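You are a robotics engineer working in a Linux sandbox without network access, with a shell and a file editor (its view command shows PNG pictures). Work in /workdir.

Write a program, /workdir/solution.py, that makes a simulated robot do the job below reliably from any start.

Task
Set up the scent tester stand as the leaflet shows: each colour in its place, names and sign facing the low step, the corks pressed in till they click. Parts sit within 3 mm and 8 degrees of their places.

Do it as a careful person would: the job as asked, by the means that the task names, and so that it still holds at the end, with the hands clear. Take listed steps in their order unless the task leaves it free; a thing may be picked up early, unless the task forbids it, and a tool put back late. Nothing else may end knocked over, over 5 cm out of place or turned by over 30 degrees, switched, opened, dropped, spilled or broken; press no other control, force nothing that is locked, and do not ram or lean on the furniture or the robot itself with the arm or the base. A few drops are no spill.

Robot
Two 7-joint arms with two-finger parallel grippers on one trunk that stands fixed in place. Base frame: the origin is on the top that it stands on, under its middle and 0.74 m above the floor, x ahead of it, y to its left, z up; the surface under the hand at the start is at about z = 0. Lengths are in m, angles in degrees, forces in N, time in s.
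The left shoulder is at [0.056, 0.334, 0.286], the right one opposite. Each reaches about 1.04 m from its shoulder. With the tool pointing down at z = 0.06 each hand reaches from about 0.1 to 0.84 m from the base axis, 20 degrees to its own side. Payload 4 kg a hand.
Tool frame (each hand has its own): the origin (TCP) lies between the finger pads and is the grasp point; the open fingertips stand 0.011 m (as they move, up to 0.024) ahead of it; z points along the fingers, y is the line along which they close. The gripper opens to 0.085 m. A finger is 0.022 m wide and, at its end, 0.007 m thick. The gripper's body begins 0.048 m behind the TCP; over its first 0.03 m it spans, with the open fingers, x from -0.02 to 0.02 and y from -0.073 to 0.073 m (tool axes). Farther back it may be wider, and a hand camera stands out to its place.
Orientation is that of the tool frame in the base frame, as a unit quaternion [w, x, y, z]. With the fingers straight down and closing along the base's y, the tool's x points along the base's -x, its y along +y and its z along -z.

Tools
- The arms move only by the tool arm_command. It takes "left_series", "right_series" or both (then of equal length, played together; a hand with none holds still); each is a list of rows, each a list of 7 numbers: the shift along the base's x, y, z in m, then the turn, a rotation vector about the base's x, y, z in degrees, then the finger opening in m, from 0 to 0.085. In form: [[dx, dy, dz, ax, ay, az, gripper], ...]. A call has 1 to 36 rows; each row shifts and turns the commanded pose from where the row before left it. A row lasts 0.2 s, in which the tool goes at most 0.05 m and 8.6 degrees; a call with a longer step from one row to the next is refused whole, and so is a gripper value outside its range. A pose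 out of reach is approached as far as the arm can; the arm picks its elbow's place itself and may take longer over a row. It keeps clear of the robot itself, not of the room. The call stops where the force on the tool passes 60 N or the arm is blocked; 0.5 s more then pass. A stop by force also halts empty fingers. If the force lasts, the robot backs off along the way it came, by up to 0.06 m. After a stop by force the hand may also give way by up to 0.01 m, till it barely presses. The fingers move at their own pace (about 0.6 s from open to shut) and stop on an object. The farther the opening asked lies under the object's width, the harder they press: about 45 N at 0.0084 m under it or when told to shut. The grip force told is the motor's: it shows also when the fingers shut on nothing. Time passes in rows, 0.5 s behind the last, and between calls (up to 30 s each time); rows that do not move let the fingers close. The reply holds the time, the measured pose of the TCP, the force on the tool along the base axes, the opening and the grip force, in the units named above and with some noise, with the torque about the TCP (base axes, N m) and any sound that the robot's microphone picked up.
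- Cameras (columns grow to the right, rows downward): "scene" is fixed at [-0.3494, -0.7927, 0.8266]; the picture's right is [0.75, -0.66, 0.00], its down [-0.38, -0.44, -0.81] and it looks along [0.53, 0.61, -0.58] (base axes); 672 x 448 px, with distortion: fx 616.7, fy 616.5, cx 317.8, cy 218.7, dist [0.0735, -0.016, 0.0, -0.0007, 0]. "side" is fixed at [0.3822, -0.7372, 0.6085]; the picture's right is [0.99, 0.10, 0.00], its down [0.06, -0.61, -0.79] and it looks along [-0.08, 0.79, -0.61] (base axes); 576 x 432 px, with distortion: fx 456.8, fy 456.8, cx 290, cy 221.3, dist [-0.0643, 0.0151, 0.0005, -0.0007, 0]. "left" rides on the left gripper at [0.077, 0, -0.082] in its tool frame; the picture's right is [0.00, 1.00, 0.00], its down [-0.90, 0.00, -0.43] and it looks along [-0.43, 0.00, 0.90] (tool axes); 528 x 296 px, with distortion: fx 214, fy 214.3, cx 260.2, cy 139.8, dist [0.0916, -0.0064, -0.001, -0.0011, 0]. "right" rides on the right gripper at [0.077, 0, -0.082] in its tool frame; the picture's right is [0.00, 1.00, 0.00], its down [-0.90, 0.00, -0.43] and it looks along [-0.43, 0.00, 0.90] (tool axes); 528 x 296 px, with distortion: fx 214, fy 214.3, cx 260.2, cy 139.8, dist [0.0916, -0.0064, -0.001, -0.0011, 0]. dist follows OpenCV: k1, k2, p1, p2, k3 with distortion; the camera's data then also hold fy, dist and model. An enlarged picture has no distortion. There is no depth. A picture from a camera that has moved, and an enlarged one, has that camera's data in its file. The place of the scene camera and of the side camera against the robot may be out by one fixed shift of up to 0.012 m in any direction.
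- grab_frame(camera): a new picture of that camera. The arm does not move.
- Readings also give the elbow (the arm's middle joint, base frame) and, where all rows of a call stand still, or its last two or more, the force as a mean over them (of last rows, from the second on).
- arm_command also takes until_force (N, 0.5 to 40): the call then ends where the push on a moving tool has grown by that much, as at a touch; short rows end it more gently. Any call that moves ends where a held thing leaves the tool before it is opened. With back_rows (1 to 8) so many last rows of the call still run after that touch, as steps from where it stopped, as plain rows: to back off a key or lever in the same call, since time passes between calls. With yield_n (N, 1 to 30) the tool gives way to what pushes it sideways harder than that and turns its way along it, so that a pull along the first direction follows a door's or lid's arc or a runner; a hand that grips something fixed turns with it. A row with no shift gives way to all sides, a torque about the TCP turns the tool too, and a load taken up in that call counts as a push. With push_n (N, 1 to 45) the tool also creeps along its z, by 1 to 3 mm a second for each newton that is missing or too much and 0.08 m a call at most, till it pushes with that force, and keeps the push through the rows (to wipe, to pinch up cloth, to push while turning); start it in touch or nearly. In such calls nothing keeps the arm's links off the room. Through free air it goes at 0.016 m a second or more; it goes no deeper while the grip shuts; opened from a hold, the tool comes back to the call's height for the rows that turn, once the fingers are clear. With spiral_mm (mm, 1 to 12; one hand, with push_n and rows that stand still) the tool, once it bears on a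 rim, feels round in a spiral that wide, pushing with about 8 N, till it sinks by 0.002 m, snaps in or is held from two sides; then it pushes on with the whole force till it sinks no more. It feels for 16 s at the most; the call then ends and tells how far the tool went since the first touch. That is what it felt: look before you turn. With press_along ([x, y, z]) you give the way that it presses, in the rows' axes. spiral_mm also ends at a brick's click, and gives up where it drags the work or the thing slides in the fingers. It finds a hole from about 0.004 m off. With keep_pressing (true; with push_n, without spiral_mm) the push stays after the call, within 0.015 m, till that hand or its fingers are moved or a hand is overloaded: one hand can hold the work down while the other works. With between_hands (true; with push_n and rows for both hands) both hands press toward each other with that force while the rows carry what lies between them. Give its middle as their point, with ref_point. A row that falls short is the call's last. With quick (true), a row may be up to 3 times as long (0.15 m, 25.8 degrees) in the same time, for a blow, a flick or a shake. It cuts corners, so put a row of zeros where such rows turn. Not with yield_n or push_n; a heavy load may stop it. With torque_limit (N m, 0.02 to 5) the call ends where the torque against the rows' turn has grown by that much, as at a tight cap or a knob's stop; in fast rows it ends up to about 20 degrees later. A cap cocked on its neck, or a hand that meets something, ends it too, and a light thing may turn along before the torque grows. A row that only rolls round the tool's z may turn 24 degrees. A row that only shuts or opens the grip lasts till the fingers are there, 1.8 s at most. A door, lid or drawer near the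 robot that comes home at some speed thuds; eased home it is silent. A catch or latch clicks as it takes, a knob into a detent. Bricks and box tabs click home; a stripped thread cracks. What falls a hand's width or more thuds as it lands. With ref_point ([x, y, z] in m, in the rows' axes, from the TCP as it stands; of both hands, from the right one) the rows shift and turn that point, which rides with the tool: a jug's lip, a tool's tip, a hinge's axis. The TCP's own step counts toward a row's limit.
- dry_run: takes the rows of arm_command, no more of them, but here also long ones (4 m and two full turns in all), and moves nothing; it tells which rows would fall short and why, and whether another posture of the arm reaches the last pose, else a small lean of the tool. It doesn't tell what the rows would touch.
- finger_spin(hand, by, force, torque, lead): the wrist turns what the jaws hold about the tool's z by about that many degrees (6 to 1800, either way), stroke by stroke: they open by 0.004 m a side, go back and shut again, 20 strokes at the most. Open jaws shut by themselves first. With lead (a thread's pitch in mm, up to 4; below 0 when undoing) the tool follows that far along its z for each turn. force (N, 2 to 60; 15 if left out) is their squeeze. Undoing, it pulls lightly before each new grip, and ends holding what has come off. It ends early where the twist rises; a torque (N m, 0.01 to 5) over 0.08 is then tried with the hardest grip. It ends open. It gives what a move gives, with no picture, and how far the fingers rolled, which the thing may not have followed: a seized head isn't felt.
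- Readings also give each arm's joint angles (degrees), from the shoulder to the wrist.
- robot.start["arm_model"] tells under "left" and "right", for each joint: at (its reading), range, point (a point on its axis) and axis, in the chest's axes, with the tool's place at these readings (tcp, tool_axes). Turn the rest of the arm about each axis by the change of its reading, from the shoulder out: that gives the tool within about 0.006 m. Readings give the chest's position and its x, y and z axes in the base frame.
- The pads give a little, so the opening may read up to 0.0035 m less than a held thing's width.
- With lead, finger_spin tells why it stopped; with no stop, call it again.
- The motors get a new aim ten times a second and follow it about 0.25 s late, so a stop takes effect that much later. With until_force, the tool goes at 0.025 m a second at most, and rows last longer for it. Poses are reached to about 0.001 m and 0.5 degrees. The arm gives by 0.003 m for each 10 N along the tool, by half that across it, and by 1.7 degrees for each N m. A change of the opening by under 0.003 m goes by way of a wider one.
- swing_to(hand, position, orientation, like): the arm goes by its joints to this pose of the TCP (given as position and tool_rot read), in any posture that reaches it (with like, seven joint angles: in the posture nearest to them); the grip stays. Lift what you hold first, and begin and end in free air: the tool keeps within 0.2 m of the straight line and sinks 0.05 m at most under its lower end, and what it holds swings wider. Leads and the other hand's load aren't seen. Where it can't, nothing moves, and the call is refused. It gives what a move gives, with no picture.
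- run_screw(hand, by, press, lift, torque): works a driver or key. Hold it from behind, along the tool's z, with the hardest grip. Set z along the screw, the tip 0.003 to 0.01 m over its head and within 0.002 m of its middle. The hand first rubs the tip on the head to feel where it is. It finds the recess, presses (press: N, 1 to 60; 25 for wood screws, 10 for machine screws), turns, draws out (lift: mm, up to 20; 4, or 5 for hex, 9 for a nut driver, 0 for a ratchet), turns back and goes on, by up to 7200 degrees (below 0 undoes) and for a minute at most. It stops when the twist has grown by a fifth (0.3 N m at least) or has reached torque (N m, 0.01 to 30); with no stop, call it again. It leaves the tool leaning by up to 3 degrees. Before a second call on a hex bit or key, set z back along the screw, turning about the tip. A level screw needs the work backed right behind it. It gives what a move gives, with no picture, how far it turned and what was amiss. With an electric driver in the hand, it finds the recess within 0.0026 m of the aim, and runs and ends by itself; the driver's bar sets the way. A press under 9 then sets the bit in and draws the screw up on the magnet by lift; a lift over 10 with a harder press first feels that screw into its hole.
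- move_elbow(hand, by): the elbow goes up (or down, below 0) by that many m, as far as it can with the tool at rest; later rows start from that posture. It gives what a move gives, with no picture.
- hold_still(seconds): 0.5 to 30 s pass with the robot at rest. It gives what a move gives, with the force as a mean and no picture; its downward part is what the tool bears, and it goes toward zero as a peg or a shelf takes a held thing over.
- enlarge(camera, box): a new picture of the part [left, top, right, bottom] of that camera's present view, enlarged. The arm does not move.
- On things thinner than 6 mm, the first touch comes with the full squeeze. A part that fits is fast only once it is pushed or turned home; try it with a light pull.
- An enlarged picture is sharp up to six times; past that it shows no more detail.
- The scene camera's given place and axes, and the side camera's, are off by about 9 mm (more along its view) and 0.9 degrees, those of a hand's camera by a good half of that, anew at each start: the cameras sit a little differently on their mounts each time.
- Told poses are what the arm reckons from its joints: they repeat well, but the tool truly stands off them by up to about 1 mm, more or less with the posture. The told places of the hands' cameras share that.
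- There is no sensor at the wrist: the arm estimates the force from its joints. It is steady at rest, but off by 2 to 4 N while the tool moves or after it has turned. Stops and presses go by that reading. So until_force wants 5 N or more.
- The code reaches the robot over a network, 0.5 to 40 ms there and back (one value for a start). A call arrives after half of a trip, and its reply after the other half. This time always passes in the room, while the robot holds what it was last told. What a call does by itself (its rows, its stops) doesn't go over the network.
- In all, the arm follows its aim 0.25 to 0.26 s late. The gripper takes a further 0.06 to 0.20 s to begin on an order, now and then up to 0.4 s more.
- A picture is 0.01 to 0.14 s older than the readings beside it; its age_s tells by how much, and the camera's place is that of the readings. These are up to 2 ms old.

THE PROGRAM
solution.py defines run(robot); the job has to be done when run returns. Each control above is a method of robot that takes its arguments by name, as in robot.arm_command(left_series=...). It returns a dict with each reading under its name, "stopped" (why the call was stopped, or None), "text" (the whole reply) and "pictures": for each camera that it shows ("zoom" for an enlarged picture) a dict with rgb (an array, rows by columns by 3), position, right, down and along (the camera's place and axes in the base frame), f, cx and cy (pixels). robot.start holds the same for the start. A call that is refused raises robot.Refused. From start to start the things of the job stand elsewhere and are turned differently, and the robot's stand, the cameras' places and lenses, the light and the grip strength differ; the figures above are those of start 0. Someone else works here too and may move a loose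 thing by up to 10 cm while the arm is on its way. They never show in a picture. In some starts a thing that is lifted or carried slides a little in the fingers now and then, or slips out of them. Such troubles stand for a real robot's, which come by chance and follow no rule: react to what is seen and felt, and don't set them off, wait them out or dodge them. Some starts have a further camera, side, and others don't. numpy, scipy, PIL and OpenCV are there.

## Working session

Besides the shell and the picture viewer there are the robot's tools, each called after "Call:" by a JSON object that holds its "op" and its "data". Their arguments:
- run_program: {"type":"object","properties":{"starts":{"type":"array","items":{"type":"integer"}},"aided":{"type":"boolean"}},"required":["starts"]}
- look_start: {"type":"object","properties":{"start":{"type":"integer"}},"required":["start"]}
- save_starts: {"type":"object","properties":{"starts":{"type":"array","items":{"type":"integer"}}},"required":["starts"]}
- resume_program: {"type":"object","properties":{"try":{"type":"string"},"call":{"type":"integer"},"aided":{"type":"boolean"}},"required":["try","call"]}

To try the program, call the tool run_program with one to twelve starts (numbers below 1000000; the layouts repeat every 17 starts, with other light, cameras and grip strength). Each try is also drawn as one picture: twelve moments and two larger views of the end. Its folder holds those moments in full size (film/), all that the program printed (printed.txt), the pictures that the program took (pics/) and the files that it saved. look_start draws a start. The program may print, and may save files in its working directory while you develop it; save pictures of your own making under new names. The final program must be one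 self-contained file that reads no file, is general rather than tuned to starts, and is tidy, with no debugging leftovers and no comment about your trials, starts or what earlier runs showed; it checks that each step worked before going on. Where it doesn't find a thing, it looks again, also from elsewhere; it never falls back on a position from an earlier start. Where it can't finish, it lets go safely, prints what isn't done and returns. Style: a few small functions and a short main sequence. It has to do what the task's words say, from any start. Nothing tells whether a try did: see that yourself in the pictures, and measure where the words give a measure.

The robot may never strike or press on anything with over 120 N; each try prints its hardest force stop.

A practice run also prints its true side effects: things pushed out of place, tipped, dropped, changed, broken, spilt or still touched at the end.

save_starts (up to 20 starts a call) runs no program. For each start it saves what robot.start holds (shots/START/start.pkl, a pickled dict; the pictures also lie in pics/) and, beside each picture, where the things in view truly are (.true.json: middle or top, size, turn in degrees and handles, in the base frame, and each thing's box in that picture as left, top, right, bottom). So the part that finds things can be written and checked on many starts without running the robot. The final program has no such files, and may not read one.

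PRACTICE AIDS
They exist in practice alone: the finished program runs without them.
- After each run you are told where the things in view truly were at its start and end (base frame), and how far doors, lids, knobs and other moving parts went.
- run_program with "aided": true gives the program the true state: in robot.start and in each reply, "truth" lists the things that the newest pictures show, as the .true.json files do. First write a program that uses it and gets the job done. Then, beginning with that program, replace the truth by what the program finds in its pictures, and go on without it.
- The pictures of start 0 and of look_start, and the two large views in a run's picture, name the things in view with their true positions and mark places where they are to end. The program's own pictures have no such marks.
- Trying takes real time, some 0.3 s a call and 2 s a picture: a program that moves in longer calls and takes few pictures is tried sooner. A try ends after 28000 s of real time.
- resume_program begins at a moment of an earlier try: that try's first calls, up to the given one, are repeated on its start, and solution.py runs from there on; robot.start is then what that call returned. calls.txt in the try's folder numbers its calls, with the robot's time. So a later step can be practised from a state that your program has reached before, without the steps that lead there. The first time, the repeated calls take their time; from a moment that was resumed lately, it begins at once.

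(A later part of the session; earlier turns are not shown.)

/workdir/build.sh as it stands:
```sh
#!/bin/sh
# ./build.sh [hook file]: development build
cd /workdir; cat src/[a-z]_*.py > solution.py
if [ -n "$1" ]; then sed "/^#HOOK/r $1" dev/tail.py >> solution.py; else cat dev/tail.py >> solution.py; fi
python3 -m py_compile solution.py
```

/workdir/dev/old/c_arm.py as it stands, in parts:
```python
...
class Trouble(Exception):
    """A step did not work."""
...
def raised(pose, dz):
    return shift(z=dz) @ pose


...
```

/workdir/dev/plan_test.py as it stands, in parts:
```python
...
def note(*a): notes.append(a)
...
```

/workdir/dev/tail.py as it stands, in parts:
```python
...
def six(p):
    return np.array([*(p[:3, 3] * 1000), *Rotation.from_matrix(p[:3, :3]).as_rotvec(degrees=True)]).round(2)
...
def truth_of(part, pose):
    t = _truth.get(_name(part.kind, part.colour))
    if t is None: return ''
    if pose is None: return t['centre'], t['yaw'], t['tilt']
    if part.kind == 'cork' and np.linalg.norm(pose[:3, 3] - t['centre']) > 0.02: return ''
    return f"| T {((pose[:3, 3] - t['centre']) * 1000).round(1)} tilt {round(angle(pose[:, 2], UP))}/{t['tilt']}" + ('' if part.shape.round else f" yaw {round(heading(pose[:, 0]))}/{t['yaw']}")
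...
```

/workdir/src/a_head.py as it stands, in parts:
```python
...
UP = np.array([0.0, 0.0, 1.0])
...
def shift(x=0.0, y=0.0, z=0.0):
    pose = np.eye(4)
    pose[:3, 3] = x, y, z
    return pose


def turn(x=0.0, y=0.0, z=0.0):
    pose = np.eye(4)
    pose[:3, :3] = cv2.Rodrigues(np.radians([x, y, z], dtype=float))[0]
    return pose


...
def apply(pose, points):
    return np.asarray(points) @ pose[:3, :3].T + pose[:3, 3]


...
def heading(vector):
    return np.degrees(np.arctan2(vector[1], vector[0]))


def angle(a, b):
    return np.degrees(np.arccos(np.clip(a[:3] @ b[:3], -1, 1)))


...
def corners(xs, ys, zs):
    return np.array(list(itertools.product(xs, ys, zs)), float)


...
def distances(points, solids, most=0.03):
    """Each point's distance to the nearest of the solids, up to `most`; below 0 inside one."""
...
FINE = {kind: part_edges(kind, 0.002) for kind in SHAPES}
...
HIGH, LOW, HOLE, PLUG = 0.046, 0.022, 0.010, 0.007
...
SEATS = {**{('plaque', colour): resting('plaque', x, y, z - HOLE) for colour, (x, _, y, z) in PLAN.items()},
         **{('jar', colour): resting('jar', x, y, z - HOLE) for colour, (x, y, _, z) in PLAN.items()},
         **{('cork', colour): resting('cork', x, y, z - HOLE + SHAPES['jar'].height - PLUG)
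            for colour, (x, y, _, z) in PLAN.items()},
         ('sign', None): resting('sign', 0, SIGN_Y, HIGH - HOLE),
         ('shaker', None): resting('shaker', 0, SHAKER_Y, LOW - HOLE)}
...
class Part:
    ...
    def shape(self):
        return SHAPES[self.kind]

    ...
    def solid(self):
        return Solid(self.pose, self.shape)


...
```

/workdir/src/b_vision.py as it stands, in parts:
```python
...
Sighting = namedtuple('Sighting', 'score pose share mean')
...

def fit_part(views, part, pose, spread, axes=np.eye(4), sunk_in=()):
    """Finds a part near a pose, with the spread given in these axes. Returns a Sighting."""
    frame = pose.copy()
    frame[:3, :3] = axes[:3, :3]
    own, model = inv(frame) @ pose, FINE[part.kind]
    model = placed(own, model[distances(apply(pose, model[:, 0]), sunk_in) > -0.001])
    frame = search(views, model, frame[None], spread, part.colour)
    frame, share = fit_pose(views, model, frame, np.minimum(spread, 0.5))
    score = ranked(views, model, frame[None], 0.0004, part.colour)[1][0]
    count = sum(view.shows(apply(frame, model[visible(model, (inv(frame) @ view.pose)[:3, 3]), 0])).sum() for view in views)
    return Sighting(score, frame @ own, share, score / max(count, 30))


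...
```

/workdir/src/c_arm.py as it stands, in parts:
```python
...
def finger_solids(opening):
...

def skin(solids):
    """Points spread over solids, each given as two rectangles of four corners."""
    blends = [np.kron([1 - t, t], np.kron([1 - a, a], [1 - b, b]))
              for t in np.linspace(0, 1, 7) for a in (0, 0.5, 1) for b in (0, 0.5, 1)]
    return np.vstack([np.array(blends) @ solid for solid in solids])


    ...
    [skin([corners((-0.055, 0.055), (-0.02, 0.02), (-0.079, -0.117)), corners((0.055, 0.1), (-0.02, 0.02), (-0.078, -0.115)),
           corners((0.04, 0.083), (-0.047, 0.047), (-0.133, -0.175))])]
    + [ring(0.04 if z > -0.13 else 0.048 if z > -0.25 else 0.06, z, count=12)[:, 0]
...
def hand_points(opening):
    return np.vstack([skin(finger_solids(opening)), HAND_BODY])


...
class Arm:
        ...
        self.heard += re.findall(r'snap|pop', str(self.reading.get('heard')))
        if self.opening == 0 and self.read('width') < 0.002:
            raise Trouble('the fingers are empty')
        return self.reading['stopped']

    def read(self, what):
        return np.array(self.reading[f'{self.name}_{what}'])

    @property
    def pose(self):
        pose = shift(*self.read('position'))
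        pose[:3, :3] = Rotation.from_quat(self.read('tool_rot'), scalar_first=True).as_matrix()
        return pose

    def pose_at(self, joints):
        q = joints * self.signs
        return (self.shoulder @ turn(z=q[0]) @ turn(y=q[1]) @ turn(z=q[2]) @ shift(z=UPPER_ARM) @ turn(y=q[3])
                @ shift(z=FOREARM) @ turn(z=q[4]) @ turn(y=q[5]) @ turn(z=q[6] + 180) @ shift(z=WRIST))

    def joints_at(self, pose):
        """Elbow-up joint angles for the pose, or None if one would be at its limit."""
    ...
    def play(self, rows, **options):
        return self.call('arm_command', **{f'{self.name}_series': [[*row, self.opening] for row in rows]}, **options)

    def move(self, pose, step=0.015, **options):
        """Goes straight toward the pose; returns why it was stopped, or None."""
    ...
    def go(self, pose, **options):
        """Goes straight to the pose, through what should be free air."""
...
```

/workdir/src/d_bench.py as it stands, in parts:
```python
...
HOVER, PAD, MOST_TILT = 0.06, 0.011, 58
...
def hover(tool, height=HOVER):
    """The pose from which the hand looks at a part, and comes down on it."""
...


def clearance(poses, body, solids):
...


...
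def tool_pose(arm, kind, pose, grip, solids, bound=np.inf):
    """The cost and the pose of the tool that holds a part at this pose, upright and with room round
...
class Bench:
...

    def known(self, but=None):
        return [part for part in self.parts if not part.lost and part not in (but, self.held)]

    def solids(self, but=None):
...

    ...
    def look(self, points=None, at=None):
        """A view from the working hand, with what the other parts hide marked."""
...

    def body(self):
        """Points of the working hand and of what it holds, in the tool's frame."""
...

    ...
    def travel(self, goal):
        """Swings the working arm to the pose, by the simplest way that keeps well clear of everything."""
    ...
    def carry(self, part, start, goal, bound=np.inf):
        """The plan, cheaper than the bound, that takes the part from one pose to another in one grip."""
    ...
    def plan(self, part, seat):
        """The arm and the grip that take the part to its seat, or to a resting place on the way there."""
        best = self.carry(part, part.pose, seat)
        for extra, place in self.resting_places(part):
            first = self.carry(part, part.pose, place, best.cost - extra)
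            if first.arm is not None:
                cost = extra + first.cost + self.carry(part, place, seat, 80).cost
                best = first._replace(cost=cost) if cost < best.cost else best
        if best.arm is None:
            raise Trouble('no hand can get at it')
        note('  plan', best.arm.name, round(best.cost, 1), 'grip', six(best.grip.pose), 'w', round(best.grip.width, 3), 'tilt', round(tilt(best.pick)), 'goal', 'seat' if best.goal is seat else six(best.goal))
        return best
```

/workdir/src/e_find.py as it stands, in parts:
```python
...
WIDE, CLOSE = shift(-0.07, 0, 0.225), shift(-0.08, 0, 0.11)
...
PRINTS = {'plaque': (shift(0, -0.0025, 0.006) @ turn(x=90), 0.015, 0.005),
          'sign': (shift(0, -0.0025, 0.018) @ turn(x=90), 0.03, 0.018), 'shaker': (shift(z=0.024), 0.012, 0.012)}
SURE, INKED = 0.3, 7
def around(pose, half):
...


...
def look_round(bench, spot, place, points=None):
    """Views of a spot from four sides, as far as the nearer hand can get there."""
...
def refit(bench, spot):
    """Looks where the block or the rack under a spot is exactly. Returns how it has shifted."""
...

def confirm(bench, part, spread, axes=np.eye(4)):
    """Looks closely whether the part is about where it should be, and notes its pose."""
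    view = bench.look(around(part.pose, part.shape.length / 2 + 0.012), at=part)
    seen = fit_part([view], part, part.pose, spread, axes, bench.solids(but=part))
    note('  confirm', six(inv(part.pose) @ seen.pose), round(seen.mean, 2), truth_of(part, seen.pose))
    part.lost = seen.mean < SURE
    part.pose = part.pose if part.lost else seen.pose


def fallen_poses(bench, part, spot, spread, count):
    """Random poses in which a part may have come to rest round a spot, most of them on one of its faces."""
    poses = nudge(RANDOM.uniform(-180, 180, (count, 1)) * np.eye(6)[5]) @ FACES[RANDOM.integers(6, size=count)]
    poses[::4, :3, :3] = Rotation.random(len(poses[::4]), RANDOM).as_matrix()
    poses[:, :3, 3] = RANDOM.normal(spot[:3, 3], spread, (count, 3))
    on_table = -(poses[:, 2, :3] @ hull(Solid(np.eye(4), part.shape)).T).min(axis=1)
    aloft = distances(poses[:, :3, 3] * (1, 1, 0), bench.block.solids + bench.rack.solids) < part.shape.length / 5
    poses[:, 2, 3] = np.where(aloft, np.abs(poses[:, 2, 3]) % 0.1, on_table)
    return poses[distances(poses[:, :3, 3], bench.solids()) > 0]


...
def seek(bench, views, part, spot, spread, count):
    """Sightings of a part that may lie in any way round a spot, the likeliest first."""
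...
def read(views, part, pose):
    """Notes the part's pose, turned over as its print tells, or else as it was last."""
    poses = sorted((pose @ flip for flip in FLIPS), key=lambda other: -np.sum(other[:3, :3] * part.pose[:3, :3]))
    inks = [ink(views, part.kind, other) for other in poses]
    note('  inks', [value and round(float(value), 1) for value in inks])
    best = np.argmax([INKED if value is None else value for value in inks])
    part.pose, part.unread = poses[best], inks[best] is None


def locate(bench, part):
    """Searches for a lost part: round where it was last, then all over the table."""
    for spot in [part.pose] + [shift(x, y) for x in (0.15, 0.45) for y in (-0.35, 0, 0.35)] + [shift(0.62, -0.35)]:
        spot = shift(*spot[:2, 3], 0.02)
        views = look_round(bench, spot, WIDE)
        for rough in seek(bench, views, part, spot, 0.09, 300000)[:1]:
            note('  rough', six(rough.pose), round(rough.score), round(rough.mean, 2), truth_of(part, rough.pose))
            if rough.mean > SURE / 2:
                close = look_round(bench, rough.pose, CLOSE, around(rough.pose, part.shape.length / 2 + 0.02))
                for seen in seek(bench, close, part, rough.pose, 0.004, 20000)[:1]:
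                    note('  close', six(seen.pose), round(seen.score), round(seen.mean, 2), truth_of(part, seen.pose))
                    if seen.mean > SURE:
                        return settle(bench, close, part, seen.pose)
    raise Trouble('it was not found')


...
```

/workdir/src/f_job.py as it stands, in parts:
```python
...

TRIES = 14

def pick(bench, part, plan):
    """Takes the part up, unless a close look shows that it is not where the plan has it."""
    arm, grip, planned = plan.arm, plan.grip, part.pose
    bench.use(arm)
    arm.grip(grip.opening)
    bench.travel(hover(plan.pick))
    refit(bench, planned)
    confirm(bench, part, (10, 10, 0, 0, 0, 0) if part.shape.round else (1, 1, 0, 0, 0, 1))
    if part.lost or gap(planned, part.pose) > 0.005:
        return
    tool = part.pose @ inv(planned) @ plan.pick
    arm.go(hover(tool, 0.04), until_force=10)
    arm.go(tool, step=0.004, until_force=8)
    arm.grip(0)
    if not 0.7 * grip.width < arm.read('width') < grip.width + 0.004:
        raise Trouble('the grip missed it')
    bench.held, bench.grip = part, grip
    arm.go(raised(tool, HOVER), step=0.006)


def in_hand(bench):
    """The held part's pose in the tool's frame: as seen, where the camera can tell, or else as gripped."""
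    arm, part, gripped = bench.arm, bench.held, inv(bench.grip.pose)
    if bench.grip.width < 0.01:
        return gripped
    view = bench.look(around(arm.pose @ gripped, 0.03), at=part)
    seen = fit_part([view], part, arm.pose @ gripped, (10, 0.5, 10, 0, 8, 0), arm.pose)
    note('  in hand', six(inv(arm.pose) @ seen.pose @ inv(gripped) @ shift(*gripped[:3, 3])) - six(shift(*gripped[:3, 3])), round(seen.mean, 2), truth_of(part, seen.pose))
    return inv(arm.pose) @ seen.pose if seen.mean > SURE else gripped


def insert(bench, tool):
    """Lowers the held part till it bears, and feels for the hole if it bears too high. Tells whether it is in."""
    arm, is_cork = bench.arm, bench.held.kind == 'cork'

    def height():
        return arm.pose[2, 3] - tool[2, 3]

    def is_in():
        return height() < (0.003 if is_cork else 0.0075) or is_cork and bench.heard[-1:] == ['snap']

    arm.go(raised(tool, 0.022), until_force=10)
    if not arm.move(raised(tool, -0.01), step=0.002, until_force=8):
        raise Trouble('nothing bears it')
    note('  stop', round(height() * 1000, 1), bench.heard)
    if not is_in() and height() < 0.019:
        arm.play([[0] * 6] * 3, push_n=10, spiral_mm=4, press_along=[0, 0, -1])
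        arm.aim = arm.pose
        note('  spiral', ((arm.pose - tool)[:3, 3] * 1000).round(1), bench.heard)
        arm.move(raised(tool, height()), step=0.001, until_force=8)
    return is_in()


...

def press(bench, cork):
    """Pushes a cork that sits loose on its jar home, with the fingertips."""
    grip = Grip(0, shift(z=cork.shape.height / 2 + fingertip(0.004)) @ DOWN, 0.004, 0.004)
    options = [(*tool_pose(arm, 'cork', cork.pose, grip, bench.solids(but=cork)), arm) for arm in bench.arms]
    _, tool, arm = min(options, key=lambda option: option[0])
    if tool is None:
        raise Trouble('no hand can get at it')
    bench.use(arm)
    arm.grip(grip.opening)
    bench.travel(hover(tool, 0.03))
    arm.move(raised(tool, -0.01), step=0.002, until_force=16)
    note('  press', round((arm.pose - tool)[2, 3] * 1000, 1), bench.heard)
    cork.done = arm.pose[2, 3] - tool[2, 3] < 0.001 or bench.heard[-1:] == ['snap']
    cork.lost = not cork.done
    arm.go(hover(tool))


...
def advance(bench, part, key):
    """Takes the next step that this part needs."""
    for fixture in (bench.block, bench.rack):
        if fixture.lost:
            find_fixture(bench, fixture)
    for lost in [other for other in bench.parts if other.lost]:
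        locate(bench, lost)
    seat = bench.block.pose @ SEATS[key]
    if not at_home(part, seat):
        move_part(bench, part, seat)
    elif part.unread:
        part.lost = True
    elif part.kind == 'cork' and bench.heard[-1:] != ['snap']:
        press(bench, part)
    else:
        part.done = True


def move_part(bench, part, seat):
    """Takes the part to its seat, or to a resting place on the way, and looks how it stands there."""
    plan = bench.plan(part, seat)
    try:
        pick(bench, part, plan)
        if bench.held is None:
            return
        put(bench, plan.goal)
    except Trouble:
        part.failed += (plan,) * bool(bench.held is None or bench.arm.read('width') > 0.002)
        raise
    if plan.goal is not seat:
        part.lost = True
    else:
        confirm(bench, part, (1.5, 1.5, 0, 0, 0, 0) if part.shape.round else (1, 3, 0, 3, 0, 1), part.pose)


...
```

```bash
cd /workdir && python3 - <<'E'
p='src/b_vision.py'; s=open(p).read()
s=s.replace('''def fit_part(views, part, pose, spread, axes=np.eye(4), sunk_in=()):
    """Finds a part near a pose, with the spread given in these axes. Returns a Sighting."""
    frame = pose.copy()
    frame[:3, :3] = axes[:3, :3]
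    own, model''','''def fit_part(views, part, pose, spread, frame=None, sunk_in=()):
    """Finds a part near a pose; returns a Sighting. The spread holds in the frame, or in the base's axes."""
    frame = shift(*pose[:3, 3]) if frame is None else frame
    own, model''')
open(p,'w').write(s)

p='src/c_arm.py'; s=open(p).read()
s=s.replace('''def skin(solids):
    """Points spread over solids, each given as two rectangles of four corners."""
    blends = [np.kron([1 - t, t], np.kron([1 - a, a], [1 - b, b]))
              for t in np.linspace(0, 1, 7) for a in (0, 0.5, 1) for b in (0, 0.5, 1)]
    return np.vstack([np.array(blends) @ solid for solid in solids])
''','''def skin(solids, spacing):
    """Points spread over solids, each given as two rectangles of four corners."""
    blends = np.array([np.kron([1 - a, a], [1 - b, b]) for a in (0, 0.5, 1) for b in (0, 0.5, 1)])
    return np.vstack([blends @ level for solid in solids
                      for level in np.linspace(solid[:4], solid[4:], 2 + int(norm(solid[0] - solid[4]) / spacing))])
''')
s=s.replace("corners((0.04, 0.083), (-0.047, 0.047), (-0.133, -0.175))])]","corners((0.04, 0.083), (-0.047, 0.047), (-0.133, -0.175))], 0.008)]")
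s=s.replace("skin(finger_solids(opening))","skin(finger_solids(opening), 0.004)")
open(p,'w').write(s)

p='src/e_find.py'; s=open(p).read()
a=s.index("def confirm"); b=s.index("def fallen_poses")
s=s[:a]+'''def confirm(bench, part, reach):
    """Looks whether the part is about where it should be, a round one within reach (mm), and notes its pose."""
    refit(bench, part.pose)
    frame, spread = None, (reach, reach, 0, 0, 0, 0) if part.shape.round else (1.5, 1.5, 0, 0, 0, 1)
    if not part.shape.round and angle(part.pose[:, 2], UP) < 15:
        frame, spread = part.pose @ shift(z=HOLE / 2 - part.shape.height / 2), (1, 0.5, 0, 7, 0, 1)
    view = bench.look(around(part.pose, part.shape.length / 2 + 0.012), at=part)
    seen = fit_part([view], part, part.pose, spread, frame, bench.solids(but=part))
    note('  confirm', six(inv(part.pose) @ seen.pose), round(seen.mean, 2), truth_of(part, seen.pose))
    part.lost = seen.mean < SURE
    part.pose = part.pose if part.lost else seen.pose


'''+s[b:]
a=s.index("def locate")
s=s[:a]+'''def examine(bench, part, spot):
    """Looks closely from all sides whether the part is at this spot, and how it lies there."""
    part.lost = True
    views = look_round(bench, spot, CLOSE, around(spot, part.shape.length / 2 + 0.02))
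    sightings = seek(bench, views, part, spot, 0.004, 20000)
    for seen in sightings[:1]: note('  close', six(seen.pose), round(seen.score), round(seen.mean, 2), 'next', [(round(s.score), round(angle(s.pose[:, 2], seen.pose[:, 2]))) for s in sightings[1:6]])
    if not sightings or sightings[0].mean < SURE:
        return
    pose = read(views, part, sightings[0].pose) if part.kind in PRINTS else sightings[0].pose
    for other in bench.known():
        other.lost = not other.done and distances(apply(pose, FINE[part.kind][:, 0]), [other.solid]).min() < -0.003
    part.pose, part.lost = pose @ turn(z=(heading(pose[2]) + 90) * part.shape.round), False
    note('  settled', six(part.pose), 'unread' * part.unread, truth_of(part, part.pose))


def locate(bench, part):
    """Searches for a lost part: round where it was last, then all over the table."""
    for x, y in [part.pose[:2, 3], *itertools.product((0.15, 0.45), (-0.35, 0, 0.35)), (0.62, -0.35)]:
        spot = shift(x, y, 0.02)
        for rough in seek(bench, look_round(bench, spot, WIDE), part, spot, 0.09, 300000)[:1]:
            note('  rough', six(rough.pose), round(rough.score), round(rough.mean, 2), truth_of(part, rough.pose))
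            if rough.mean > SURE / 2:
                examine(bench, part, rough.pose)
        if not part.lost:
            return
    raise Trouble('a part was not found')
'''
s=s.replace('''    """Notes the part's pose, turned over as its print tells, or else as it was last."""''','''    """The pose turned over as the part's print tells, or else as near as can be to how it was last."""''')
s=s.replace("    part.pose, part.unread = poses[best], inks[best] is None\n","    part.unread = inks[best] is None\n    return poses[best]\n")
open(p,'w').write(s)

p='src/f_job.py'; s=open(p).read()
s=s.replace('''    refit(bench, planned)
    confirm(bench, part, (10, 10, 0, 0, 0, 0) if part.shape.round else (1, 1, 0, 0, 0, 1))
''','''    confirm(bench, part, 10)
''')
s=s.replace("(10, 0.5, 10, 0, 8, 0), arm.pose)","(10, 0.5, 10, 0, 8, 0), arm.pose @ shift(*gripped[:3, 3]))")
a=s.index("def insert"); b=s.index("def press")
s=s[:a]+'''def insert(bench, tool, spiral):
    """Lowers the held part till it bears, and feels for the hole if it bears too high.
    Returns how much too high the tool stays; 0 once a cork has clicked."""
    arm = bench.arm

    def height():
        return 0 if bench.clicked else arm.pose[2, 3] - tool[2, 3]

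    arm.go(raised(tool, 0.022), until_force=10)
    if not arm.move(raised(tool, -0.01), step=0.002, until_force=8):
        raise Trouble('nothing bears it')
    note('  stop', round((arm.pose - tool)[2, 3] * 1000, 1), bench.heard)
    if SEATED < height() < 0.019:
        arm.play([[0] * 6] * 3, push_n=10, spiral_mm=spiral, press_along=[0, 0, -1])
        arm.aim = arm.pose
        note('  spiral', ((arm.pose - tool)[:3, 3] * 1000).round(1), bench.heard)
        arm.move(raised(tool, (arm.pose - tool)[2, 3]), step=0.001, until_force=6)
    return height()


def put(bench, goal):
    """Sets the held part down at the goal and lets go. Tells whether it went down the whole way."""
    arm, part, grip = bench.arm, bench.held, bench.grip
    tool = tool_pose(arm, part.kind, goal, grip, bench.solids())[1]
    if tool is None:
        raise Trouble('the hand cannot get at the place')
    bench.travel(raised(tool, HOVER))
    goal = tool @ inv(grip.pose)
    for spiral in (2.5, 4):
        arm.go(raised(goal @ grip.pose, 0.035), until_force=10)
        goal = refit(bench, goal) @ goal
        height = insert(bench, goal @ inv(in_hand(bench)), spiral)
        if height < (SEATED if part.kind == 'cork' else HOLE - SEATED):
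            arm.grip(grip.opening)
            part.pose, bench.held = goal, None
            arm.go(hover(arm.aim))
            return height < SEATED
    raise Trouble('it does not go in')


'''+s[b:]
s=s.replace("TRIES = 14","TRIES, SEATED = 14, 0.0025")
s=s.replace("or bench.heard[-1:] == ['snap']","or bench.clicked").replace("and bench.heard[-1:] != ['snap']","and not bench.clicked")
s=s.replace('''        put(bench, plan.goal)
    except''','''        is_down = put(bench, plan.goal)
    except''')
s=s.replace('''    if plan.goal is not seat:
        part.lost = True
    else:
        confirm(bench, part, (1.5, 1.5, 0, 0, 0, 0) if part.shape.round else (1, 3, 0, 3, 0, 1), part.pose)
''','''    if is_down and plan.goal is seat and part.kind != 'sign':
        confirm(bench, part, 1.5)
    else:
        refit(bench, part.pose)
        examine(bench, part, part.pose)
''')
s=s.replace('''    elif part.unread:
        part.lost = True
''','''    elif part.unread:
        examine(bench, part, part.pose)
''')
open(p,'w').write(s)
p='src/d_bench.py'; s=open(p).read()
s=s.replace('''    def known(self''','''    @property
    def clicked(self):
        return self.heard[-1:] == ['snap']

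    def known(self''')
open(p,'w').write(s)
E
sed -n '/226 arm/p' runs/013_start6/log.txt; timeout 500 python3 dev/plan_test.py 009_start6 009_start8 012_start0 009_start9 009_start11
```

```text
226   #226 arm_com l {'push_n': 10, 'spiral_mm': 4, 'press_along': [0, 0, -1]} t=458.2 p=[0.1252, -0.0518, 0.0543] F=[8.7, -0.8, 6.7] w=0.0053 g=34.8  {'the left tool went since the first touch': [-0.005, 0.0017, -0.0002]}
===== 009_start6
('plaque', 'blue') [250.28 292.98]   plan right 6.8 grip [ -0.    -0.    29.09   0.   180.     0.  ] w 0.005 tilt 0 goal seat 0.6
('plaque', 'yellow') [258.92 233.61]   plan right 6.7 grip [ -0.    -0.    29.09   0.   180.     0.  ] w 0.005 tilt 0 goal seat 0.7
('plaque', 'purple') [241.64 352.35]   plan right 35.4 grip [ -0.    -0.    29.09   0.   180.     0.  ] w 0.005 tilt 0 goal [293.87  23.76  53.    -0.    -0.   -91.33] 8.1
('plaque', 'purple') [293.87  23.76]   plan left 8.6 grip [  2.72   0.    24.85 179.01  -0.   -18.82] w 0.005 tilt 12 goal seat 1.3
('jar', 'yellow') [ 152. -330.]   plan left 8.3 grip [  4.38   0.    22.17 176.69  -0.   -34.35] w 0.038 tilt 22 goal seat 1.8
('jar', 'black') [  10. -246.]   plan left 7.2 grip [  2.43   0.    21.49 179.01  -0.   -18.82] w 0.038 tilt 12 goal seat 1.6
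('cork', 'purple') [ 222. -384.]   plan left 5.1 grip [  2.56   0.    24.09 179.01  -0.   -18.82] w 0.032 tilt 12 goal seat 2.1
('shaker', None) [ 64. 228.]   plan right 7.7 grip [  2.27   0.    21.72 179.01  -0.   -18.82] w 0.044 tilt 12 goal seat 2.2
switches 4
===== 009_start8
('plaque', 'blue') [373.07 299.13]   plan right 6.3 grip [ -0.    -0.    29.09   0.   180.     0.  ] w 0.005 tilt 0 goal seat 0.6
('plaque', 'green') [308.81 349.08]   plan left 5.4 grip [ -0.    -0.    29.09   0.   180.     0.  ] w 0.005 tilt 0 goal seat 0.6
('plaque', 'yellow') [383.11 239.97]   plan left 7.1 grip [ -0.    -0.    29.09   0.   180.     0.  ] w 0.005 tilt 0 goal seat 0.7
('plaque', 'purple') [363.03 358.28]   plan left 7.0 grip [  0.     0.    29.09 180.     0.     0.  ] w 0.005 tilt 0 goal seat 0.7
('jar', 'black') [ 258. -278.]   plan left 5.9 grip [  0.    0.   19.7 180.    0.    0. ] w 0.038 tilt 0 goal seat 2.0
('shaker', None) [158. 312.]   plan right 7.6 grip [  2.27   0.    21.72 179.01  -0.   -18.82] w 0.044 tilt 12 goal seat 1.9
switches 8
===== 012_start0
('plaque', 'blue') [396.3  308.25]   plan left 8.3 grip [  0.     0.    29.09 180.     0.     0.  ] w 0.005 tilt 0 goal seat 0.6
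('plaque', 'yellow') [379.69 250.59]   plan left 6.4 grip [  0.     0.    29.09 180.     0.     0.  ] w 0.005 tilt 0 goal seat 0.6
('plaque', 'purple') [412.91 365.9 ]   plan left 6.3 grip [  0.     0.    29.09 180.     0.     0.  ] w 0.005 tilt 0 goal seat 0.7
('jar', 'black') [ 168. -334.]   plan left 7.2 grip [  2.43   0.    21.49 179.01  -0.   -18.82] w 0.038 tilt 12 goal seat 1.7
('cork', 'purple') [ 254. -400.]   plan right 5.6 grip [  2.56   0.    24.09 179.01  -0.   -18.82] w 0.032 tilt 12 goal seat 2.1
switches 6
===== 009_start9
('plaque', 'blue') [394.81 328.88]   plan left 7.9 grip [ -0.    -0.    29.09   0.   180.     0.  ] w 0.005 tilt 0 goal seat 0.6
('plaque', 'yellow') [425.65 277.41]   plan left 5.8 grip [ -0.    -0.    29.09   0.   180.     0.  ] w 0.005 tilt 0 goal seat 0.7
('plaque', 'purple') [363.97 380.35]   plan left 5.9 grip [ -0.    -0.    29.09   0.   180.     0.  ] w 0.005 tilt 0 goal seat 0.7
('cork', 'black') [ 146. -276.]   plan left 5.2 grip [  2.56   0.    24.09 179.01  -0.   -18.82] w 0.032 tilt 12 goal seat 2.0
switches 5
===== 009_start11
('plaque', 'blue') [366.12 227.49]   plan right 6.2 grip [ -0.    -0.    29.09   0.   180.     0.  ] w 0.005 tilt 0 goal seat 0.7
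('plaque', 'yellow') [375.23 168.19]   plan right 6.2 grip [ -0.    -0.    29.09   0.   180.     0.  ] w 0.005 tilt 0 goal seat 0.8
('plaque', 'purple') [357.01 286.8 ]   plan right 6.4 grip [ -0.    -0.    29.09   0.   180.     0.  ] w 0.005 tilt 0 goal seat 0.8
('jar', 'black') [  86. -452.]   plan right 16.1 grip [  6.71   0.    21.9  171.67  -0.   -54.13] w 0.038 tilt 35 goal seat 1.8
switches 4
```

```bash
cd /workdir && python3 - <<'E'
p='src/d_bench.py'; s=open(p).read()
s=s.replace('''            first = self.carry(part, part.pose, place, best.cost - extra)
            if first.arm is not None:
''','''            if extra < best.cost and (first := self.carry(part, part.pose, place, best.cost - extra)).arm:
''')
open(p,'w').write(s)
E
cat > dev/hook_drop.py <<'E'
# development only: lets parts fall on purpose, to practise the recovery
_put = put; _dropped = set(); _rng = [None]
_KEEP = [('plaque', 'red'), ('plaque', 'blue'), ('plaque', 'black'), ('jar', 'red'), ('jar', 'blue'), ('cork', 'red'), ('cork', 'blue'), ('shaker', None), ('sign', None)]
_all = dict(SEATS); _install = install
def install(bench, key):
    if key in _KEEP: _install(bench, key)
def put(bench, goal):
    part, arm = bench.held, bench.arm
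    if _rng[0] is None: _rng[0] = np.random.default_rng(int(abs(bench.block.pose[0, 3]) * 1e7))
    rng = _rng[0]
    if part not in _dropped:
        _dropped.add(part)
        tool = tool_pose(arm, part.kind, goal, bench.grip, bench.solids())[1]
        share = rng.choice([0, 0, 0.3, 0.6, 1])
        pose = (raised(tool, HOVER) if share > 0.5 else arm.aim).copy()
        pose[:3, 3] = arm.aim[:3, 3] * (1 - share) + raised(tool, HOVER)[:3, 3] * share + (*rng.normal(0, 0.01, 2), 0.02 * (0 < share < 1))
        pose = pose @ turn(*rng.normal(0, 8, 2))
        if arm.joints_at(pose) is not None and clearance([pose], bench.body(), bench.solids()) > 0.008: bench.travel(pose)
        note('DROP', share, six(arm.pose))
        arm.opening = 0.085; arm.play([[0] * 6] * 4); arm.opening = 0; arm.play([[0] * 6])
    return _put(bench, goal)
E
./build.sh dev/hook_drop.py
```

```text
(no output)
```

Call:
{"op": "run_program", "data": {"starts": [0,1,9,11,13,16], "aided": true}}

```text
start 0: the program ran to its end; ended at 2467 s after 825 calls; force stops 0; side effects: none; picture: runs/014_start0/film.png
truly, at the start (base frame, m): stepped tester block middle [0.344, 0.03, 0.023], turned -90.0 degrees; red scent tester middle [0.132, -0.232, 0.019], turned 7.0 degrees; red name plaque middle [0.327, 0.266, 0.023], turned -106.0 degrees; blue scent tester middle [0.433, -0.348, 0.019], turned 1.0 degrees; blue name plaque middle [0.396, 0.309, 0.023], turned -106.0 degrees; green scent tester middle [0.367, -0.213, 0.019], turned 103.0 degrees; green name plaque middle [0.36, 0.382, 0.023], turned -106.0 degrees; yellow scent tester middle [0.153, -0.075, 0.019], turned -146.0 degrees; yellow name plaque middle [0.38, 0.251, 0.023], turned -106.0 degrees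; black scent tester middle [0.166, -0.335, 0.019], turned -105.0 degrees; black name plaque middle [0.343, 0.324, 0.023], turned -106.0 degrees; purple scent tester middle [0.432, -0.159, 0.019], turned -146.0 degrees; purple name plaque middle [0.413, 0.367, 0.023], turned -106.0 degrees; tester sign middle [0.449, 0.294, 0.051], turned -106.0 degrees; steel shaker middle [0.112, 0.205, 0.024], turned -23.0 degrees; tester cork middle [0.224, -0.162, 0.01], turned -127.0 degrees
truly, at the end (base frame, m): stepped tester block middle [0.344, 0.03, 0.023], turned -90.0 degrees; red scent tester middle [0.132, -0.232, 0.019], turned 7.0 degrees; red name plaque middle [0.347, 0.124, 0.053], turned -90.0 degrees; blue scent tester middle [0.433, -0.348, 0.019], turned 1.0 degrees; blue name plaque middle [0.347, 0.062, 0.053], turned -90.0 degrees; green scent tester middle [0.367, -0.213, 0.019], turned 103.0 degrees; green name plaque middle [0.356, 0.387, 0.023], turned -107.0 degrees; yellow scent tester middle [0.153, -0.075, 0.019], turned -146.0 degrees; yellow name plaque middle [0.374, 0.256, 0.023], turned -107.0 degrees; black scent tester middle [0.166, -0.335, 0.019], turned -105.0 degrees; black name plaque middle [0.289, 0.291, 0.003], turned -113.0 degrees; purple scent tester middle [0.432, -0.159, 0.019], turned -146.0 degrees; purple name plaque middle [0.409, 0.37, 0.023], turned -107.0 degrees; tester sign middle [0.439, 0.298, 0.051], turned -107.0 degrees; steel shaker middle [0.112, 0.205, 0.024], turned -23.0 degrees; tester cork middle [0.224, -0.162, 0.01], turned -127.0 degrees
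Stopped, as stopped in row 4 (right hand): the force on the tool changed by as much as was asked; the commanded pose now lies on the row's line, as far along as the tool got. Not done: black plaque, purple plaque, red jar, blue jar, green jar, yellow jar, black jar, purple jar, red cork, blue cork, green cork, yellow cork, black cork, purple cork, the sign, the shaker

start 1: the program ran to its end; ended at 2252 s after 721 calls; force stops 0; side effects: none; picture: runs/014_start1/film.png
truly, at the start (base frame, m): stepped tester block middle [0.352, 0.035, 0.023], turned -92.0 degrees; red scent tester middle [0.354, -0.409, 0.019], turned -171.0 degrees; red name plaque middle [0.293, 0.284, 0.023], turned -100.0 degrees; blue scent tester middle [0.306, -0.28, 0.019], turned 68.0 degrees; blue name plaque middle [0.358, 0.333, 0.023], turned -100.0 degrees; green scent tester middle [0.467, -0.367, 0.019], turned 113.0 degrees; green name plaque middle [0.315, 0.402, 0.023], turned -100.0 degrees; yellow scent tester middle [0.184, -0.068, 0.019], turned 125.0 degrees; yellow name plaque middle [0.348, 0.274, 0.023], turned -100.0 degrees; black scent tester middle [0.452, -0.177, 0.019], turned -121.0 degrees; black name plaque middle [0.304, 0.343, 0.023], turned -100.0 degrees; purple scent tester middle [0.376, -0.332, 0.019], turned -118.0 degrees; purple name plaque middle [0.369, 0.392, 0.023], turned -100.0 degrees; tester sign middle [0.412, 0.323, 0.051], turned -100.0 degrees; steel shaker middle [0.197, 0.093, 0.024], turned -14.0 degrees; tester cork middle [0.257, -0.344, 0.01], turned 61.0 degrees
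truly, at the end (base frame, m): stepped tester block middle [0.352, 0.035, 0.023], turned -92.0 degrees; red scent tester middle [0.354, -0.409, 0.019], turned -171.0 degrees; red name plaque middle [0.359, 0.127, 0.053], turned -92.0 degrees; blue scent tester middle [0.306, -0.28, 0.019], turned 68.0 degrees; blue name plaque middle [0.356, 0.066, 0.053], turned -92.0 degrees; green scent tester middle [0.467, -0.367, 0.019], turned 113.0 degrees; green name plaque middle [0.315, 0.402, 0.023], turned -100.0 degrees; yellow scent tester middle [0.184, -0.068, 0.019], turned 125.0 degrees; yellow name plaque middle [0.347, 0.274, 0.023], turned -100.0 degrees; black scent tester middle [0.452, -0.177, 0.019], turned -121.0 degrees; black name plaque middle [0.298, 0.128, 0.025], turned -98.0 degrees; purple scent tester middle [0.376, -0.332, 0.019], turned -118.0 degrees; purple name plaque middle [0.369, 0.392, 0.023], turned -100.0 degrees; tester sign middle [0.412, 0.324, 0.051], turned -100.0 degrees; steel shaker middle [0.197, 0.093, 0.024], turned -14.0 degrees; tester cork middle [0.257, -0.344, 0.01], turned 61.0 degrees
Stopped, as the fingers are empty. Not done: black plaque, purple plaque, red jar, blue jar, green jar, yellow jar, black jar, purple jar, red cork, blue cork, green cork, yellow cork, black cork, purple cork, the sign, the shaker

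start 9: the program ran to its end; ended at 1477 s after 439 calls; force stops 0; side effects: none; picture: runs/014_start9/film.png
truly, at the start (base frame, m): stepped tester block middle [0.386, 0.046, 0.023], turned -85.0 degrees; red scent tester middle [0.353, -0.258, 0.019], turned 38.0 degrees; red name plaque middle [0.378, 0.25, 0.023], turned -59.0 degrees; blue scent tester middle [0.487, -0.259, 0.019], turned 96.0 degrees; blue name plaque middle [0.395, 0.33, 0.023], turned -59.0 degrees; green scent tester middle [0.441, -0.351, 0.019], turned -159.0 degrees; green name plaque middle [0.317, 0.353, 0.023], turned -59.0 degrees; yellow scent tester middle [0.144, 0.023, 0.019], turned -72.0 degrees; yellow name plaque middle [0.426, 0.279, 0.023], turned -59.0 degrees; black scent tester middle [0.218, -0.038, 0.019], turned -71.0 degrees; black name plaque middle [0.347, 0.302, 0.023], turned -59.0 degrees; purple scent tester middle [0.341, -0.184, 0.019], turned -155.0 degrees; purple name plaque middle [0.364, 0.381, 0.023], turned -59.0 degrees; tester sign middle [0.442, 0.358, 0.051], turned -59.0 degrees; steel shaker middle [0.581, 0.336, 0.024], turned 165.0 degrees; tester cork middle [0.33, -0.432, 0.01], turned 62.0 degrees
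truly, at the end (base frame, m): stepped tester block middle [0.386, 0.046, 0.023], turned -85.0 degrees; red scent tester middle [0.353, -0.258, 0.019], turned 38.0 degrees; red name plaque middle [0.34, 0.221, 0.003], turned -15.0 degrees; blue scent tester middle [0.487, -0.259, 0.019], turned 96.0 degrees; blue name plaque middle [0.394, 0.33, 0.023], turned -59.0 degrees; green scent tester middle [0.441, -0.351, 0.019], turned -159.0 degrees; green name plaque middle [0.316, 0.353, 0.023], turned -59.0 degrees; yellow scent tester middle [0.144, 0.023, 0.019], turned -72.0 degrees; yellow name plaque middle [0.425, 0.278, 0.023], turned -59.0 degrees; black scent tester middle [0.218, -0.038, 0.019], turned -71.0 degrees; black name plaque middle [0.347, 0.302, 0.023], turned -59.0 degrees; purple scent tester middle [0.341, -0.184, 0.019], turned -155.0 degrees; purple name plaque middle [0.364, 0.381, 0.023], turned -59.0 degrees; tester sign middle [0.442, 0.358, 0.051], turned -59.0 degrees; steel shaker middle [0.581, 0.336, 0.024], turned 165.0 degrees; tester cork middle [0.33, -0.432, 0.01], turned 62.0 degrees
Stopped, as no hand can get at it. Not done: red plaque, blue plaque, green plaque, yellow plaque, black plaque, purple plaque, red jar, blue jar, green jar, yellow jar, black jar, purple jar, red cork, blue cork, green cork, yellow cork, black cork, purple cork, the sign, the shaker

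start 11: the program ran to its end; ended at 3876 s after 1203 calls; force stops 0; side effects: none; picture: runs/014_start11/film.png
truly, at the start (base frame, m): stepped tester block middle [0.375, -0.054, 0.023], turned -1.0 degrees; red scent tester middle [0.177, -0.106, 0.019], turned -179.0 degrees; red name plaque middle [0.321, 0.161, 0.023], turned -81.0 degrees; blue scent tester middle [0.37, -0.294, 0.019], turned -61.0 degrees; blue name plaque middle [0.366, 0.229, 0.023], turned -81.0 degrees; green scent tester middle [0.475, -0.421, 0.019], turned -85.0 degrees; green name plaque middle [0.302, 0.28, 0.023], turned -81.0 degrees; yellow scent tester middle [0.33, -0.192, 0.019], turned -172.0 degrees; yellow name plaque middle [0.375, 0.169, 0.023], turned -81.0 degrees; black scent tester middle [0.085, -0.45, 0.019], turned -69.0 degrees; black name plaque middle [0.311, 0.22, 0.023], turned -81.0 degrees; purple scent tester middle [0.403, -0.218, 0.019], turned -24.0 degrees; purple name plaque middle [0.357, 0.288, 0.023], turned -81.0 degrees; tester sign middle [0.42, 0.237, 0.051], turned -81.0 degrees; steel shaker middle [0.137, 0.021, 0.024], turned 83.0 degrees; tester cork middle [0.315, -0.386, 0.01], turned -118.0 degrees
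truly, at the end (base frame, m): stepped tester block middle [0.375, -0.054, 0.023], turned -1.0 degrees; red scent tester middle [0.282, -0.009, 0.055], turned -39.0 degrees; red name plaque middle [0.281, -0.049, 0.053], turned -1.0 degrees; blue scent tester middle [0.344, -0.011, 0.055], turned -61.0 degrees; blue name plaque middle [0.344, -0.05, 0.053], turned -1.0 degrees; green scent tester middle [0.475, -0.421, 0.019], turned -85.0 degrees; green name plaque middle [0.301, 0.28, 0.023], turned -81.0 degrees; yellow scent tester middle [0.33, -0.192, 0.019], turned -172.0 degrees; yellow name plaque middle [0.374, 0.169, 0.023], turned -81.0 degrees; black scent tester middle [0.085, -0.45, 0.019], turned -69.0 degrees; black name plaque middle [0.295, -0.133, 0.029], turned -1.0 degrees; purple scent tester middle [0.403, -0.218, 0.019], turned -24.0 degrees; purple name plaque middle [0.356, 0.288, 0.023], turned -81.0 degrees; tester sign middle [0.358, 0.082, 0.022], turned -1.0 degrees; steel shaker middle [0.137, 0.021, 0.024], turned 83.0 degrees; tester cork middle [0.315, -0.386, 0.01], turned -118.0 degrees
Stopped, as no hand can get at it. Not done: the sign, the shaker

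start 13: the program ran to its end; ended at 3286 s after 1043 calls; force stops 0; side effects: none; picture: runs/014_start13/film.png
truly, at the start (base frame, m): stepped tester block middle [0.35, 0.01, 0.023], turned 97.0 degrees; red scent tester middle [0.243, -0.266, 0.019], turned 65.0 degrees; red name plaque middle [0.329, 0.284, 0.023], turned -89.0 degrees; blue scent tester middle [0.155, -0.071, 0.019], turned 33.0 degrees; blue name plaque middle [0.384, 0.345, 0.023], turned -89.0 degrees; green scent tester middle [0.411, -0.253, 0.019], turned -72.0 degrees; green name plaque middle [0.328, 0.404, 0.023], turned -89.0 degrees; yellow scent tester middle [0.482, -0.233, 0.019], turned 60.0 degrees; yellow name plaque middle [0.384, 0.285, 0.023], turned -89.0 degrees; black scent tester middle [0.339, -0.219, 0.019], turned -16.0 degrees; black name plaque middle [0.329, 0.344, 0.023], turned -89.0 degrees; purple scent tester middle [0.187, 0.027, 0.019], turned 152.0 degrees; purple name plaque middle [0.383, 0.405, 0.023], turned -89.0 degrees; tester sign middle [0.439, 0.345, 0.051], turned -89.0 degrees; steel shaker middle [0.171, 0.159, 0.024], turned 115.0 degrees; tester cork middle [0.139, -0.313, 0.01], turned -19.0 degrees
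truly, at the end (base frame, m): stepped tester block middle [0.35, 0.01, 0.023], turned 97.0 degrees; red scent tester middle [0.319, -0.088, 0.055], turned 30.0 degrees; red name plaque middle [0.36, -0.082, 0.053], turned 97.0 degrees; blue scent tester middle [0.311, -0.026, 0.055], turned 43.0 degrees; blue name plaque middle [0.351, -0.021, 0.053], turned 97.0 degrees; green scent tester middle [0.411, -0.253, 0.019], turned -72.0 degrees; green name plaque middle [0.328, 0.404, 0.023], turned -90.0 degrees; yellow scent tester middle [0.482, -0.233, 0.019], turned 60.0 degrees; yellow name plaque middle [0.384, 0.285, 0.023], turned -89.0 degrees; black scent tester middle [0.339, -0.219, 0.019], turned -16.0 degrees; black name plaque middle [0.441, -0.056, 0.029], turned 97.0 degrees; purple scent tester middle [0.182, 0.028, 0.019], turned 153.0 degrees; purple name plaque middle [0.383, 0.405, 0.023], turned -90.0 degrees; tester sign middle [0.227, -0.03, 0.033], turned 72.0 degrees; steel shaker middle [0.171, 0.159, 0.024], turned 115.0 degrees; tester cork middle [0.139, -0.313, 0.01], turned -19.0 degrees
Stopped, as no hand can get at it. Not done: the sign, the shaker

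start 16: the program ran to its end; ended at 2271 s after 781 calls; force stops 0; side effects: none; picture: runs/014_start16/film.png
truly, at the start (base frame, m): stepped tester block middle [0.328, 0.135, 0.023], turned -92.0 degrees; red scent tester middle [0.305, -0.316, 0.019], turned -77.0 degrees; red name plaque middle [0.354, 0.379, 0.023], turned -92.0 degrees; blue scent tester middle [0.089, -0.021, 0.019], turned 127.0 degrees; blue name plaque middle [0.41, 0.437, 0.023], turned -92.0 degrees; green scent tester middle [0.423, -0.315, 0.019], turned 50.0 degrees; green name plaque middle [0.357, 0.499, 0.023], turned -92.0 degrees; yellow scent tester middle [0.479, -0.028, 0.019], turned 68.0 degrees; yellow name plaque middle [0.408, 0.377, 0.023], turned -92.0 degrees; black scent tester middle [0.197, -0.067, 0.019], turned 79.0 degrees; black name plaque middle [0.355, 0.439, 0.023], turned -92.0 degrees; purple scent tester middle [0.157, -0.171, 0.019], turned -140.0 degrees; purple name plaque middle [0.412, 0.497, 0.023], turned -92.0 degrees; tester sign middle [0.465, 0.435, 0.051], turned -92.0 degrees; steel shaker middle [0.139, 0.47, 0.024], turned -139.0 degrees; tester cork middle [0.561, -0.23, 0.01], turned -96.0 degrees
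truly, at the end (base frame, m): stepped tester block middle [0.332, 0.148, 0.023], turned -93.0 degrees; red scent tester middle [0.305, -0.316, 0.019], turned -77.0 degrees; red name plaque middle [0.221, 0.361, 0.003], turned 180.0 degrees; blue scent tester middle [0.089, -0.021, 0.019], turned 127.0 degrees; blue name plaque middle [0.41, 0.437, 0.023], turned -92.0 degrees; green scent tester middle [0.423, -0.315, 0.019], turned 50.0 degrees; green name plaque middle [0.357, 0.499, 0.023], turned -92.0 degrees; yellow scent tester middle [0.479, -0.028, 0.019], turned 68.0 degrees; yellow name plaque middle [0.408, 0.377, 0.023], turned -92.0 degrees; black scent tester middle [0.197, -0.067, 0.019], turned 79.0 degrees; black name plaque middle [0.355, 0.439, 0.023], turned -92.0 degrees; purple scent tester middle [0.157, -0.171, 0.019], turned -140.0 degrees; purple name plaque middle [0.412, 0.497, 0.023], turned -92.0 degrees; tester sign middle [0.465, 0.435, 0.051], turned -92.0 degrees; steel shaker middle [0.139, 0.47, 0.024], turned -139.0 degrees; tester cork middle [0.561, -0.23, 0.01], turned -96.0 degrees
Stopped, as it does not go in. Not done: red plaque, blue plaque, green plaque, yellow plaque, black plaque, purple plaque, red jar, blue jar, green jar, yellow jar, black jar, purple jar, red cork, blue cork, green cork, yellow cork, black cork, purple cork, the sign, the shaker
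```

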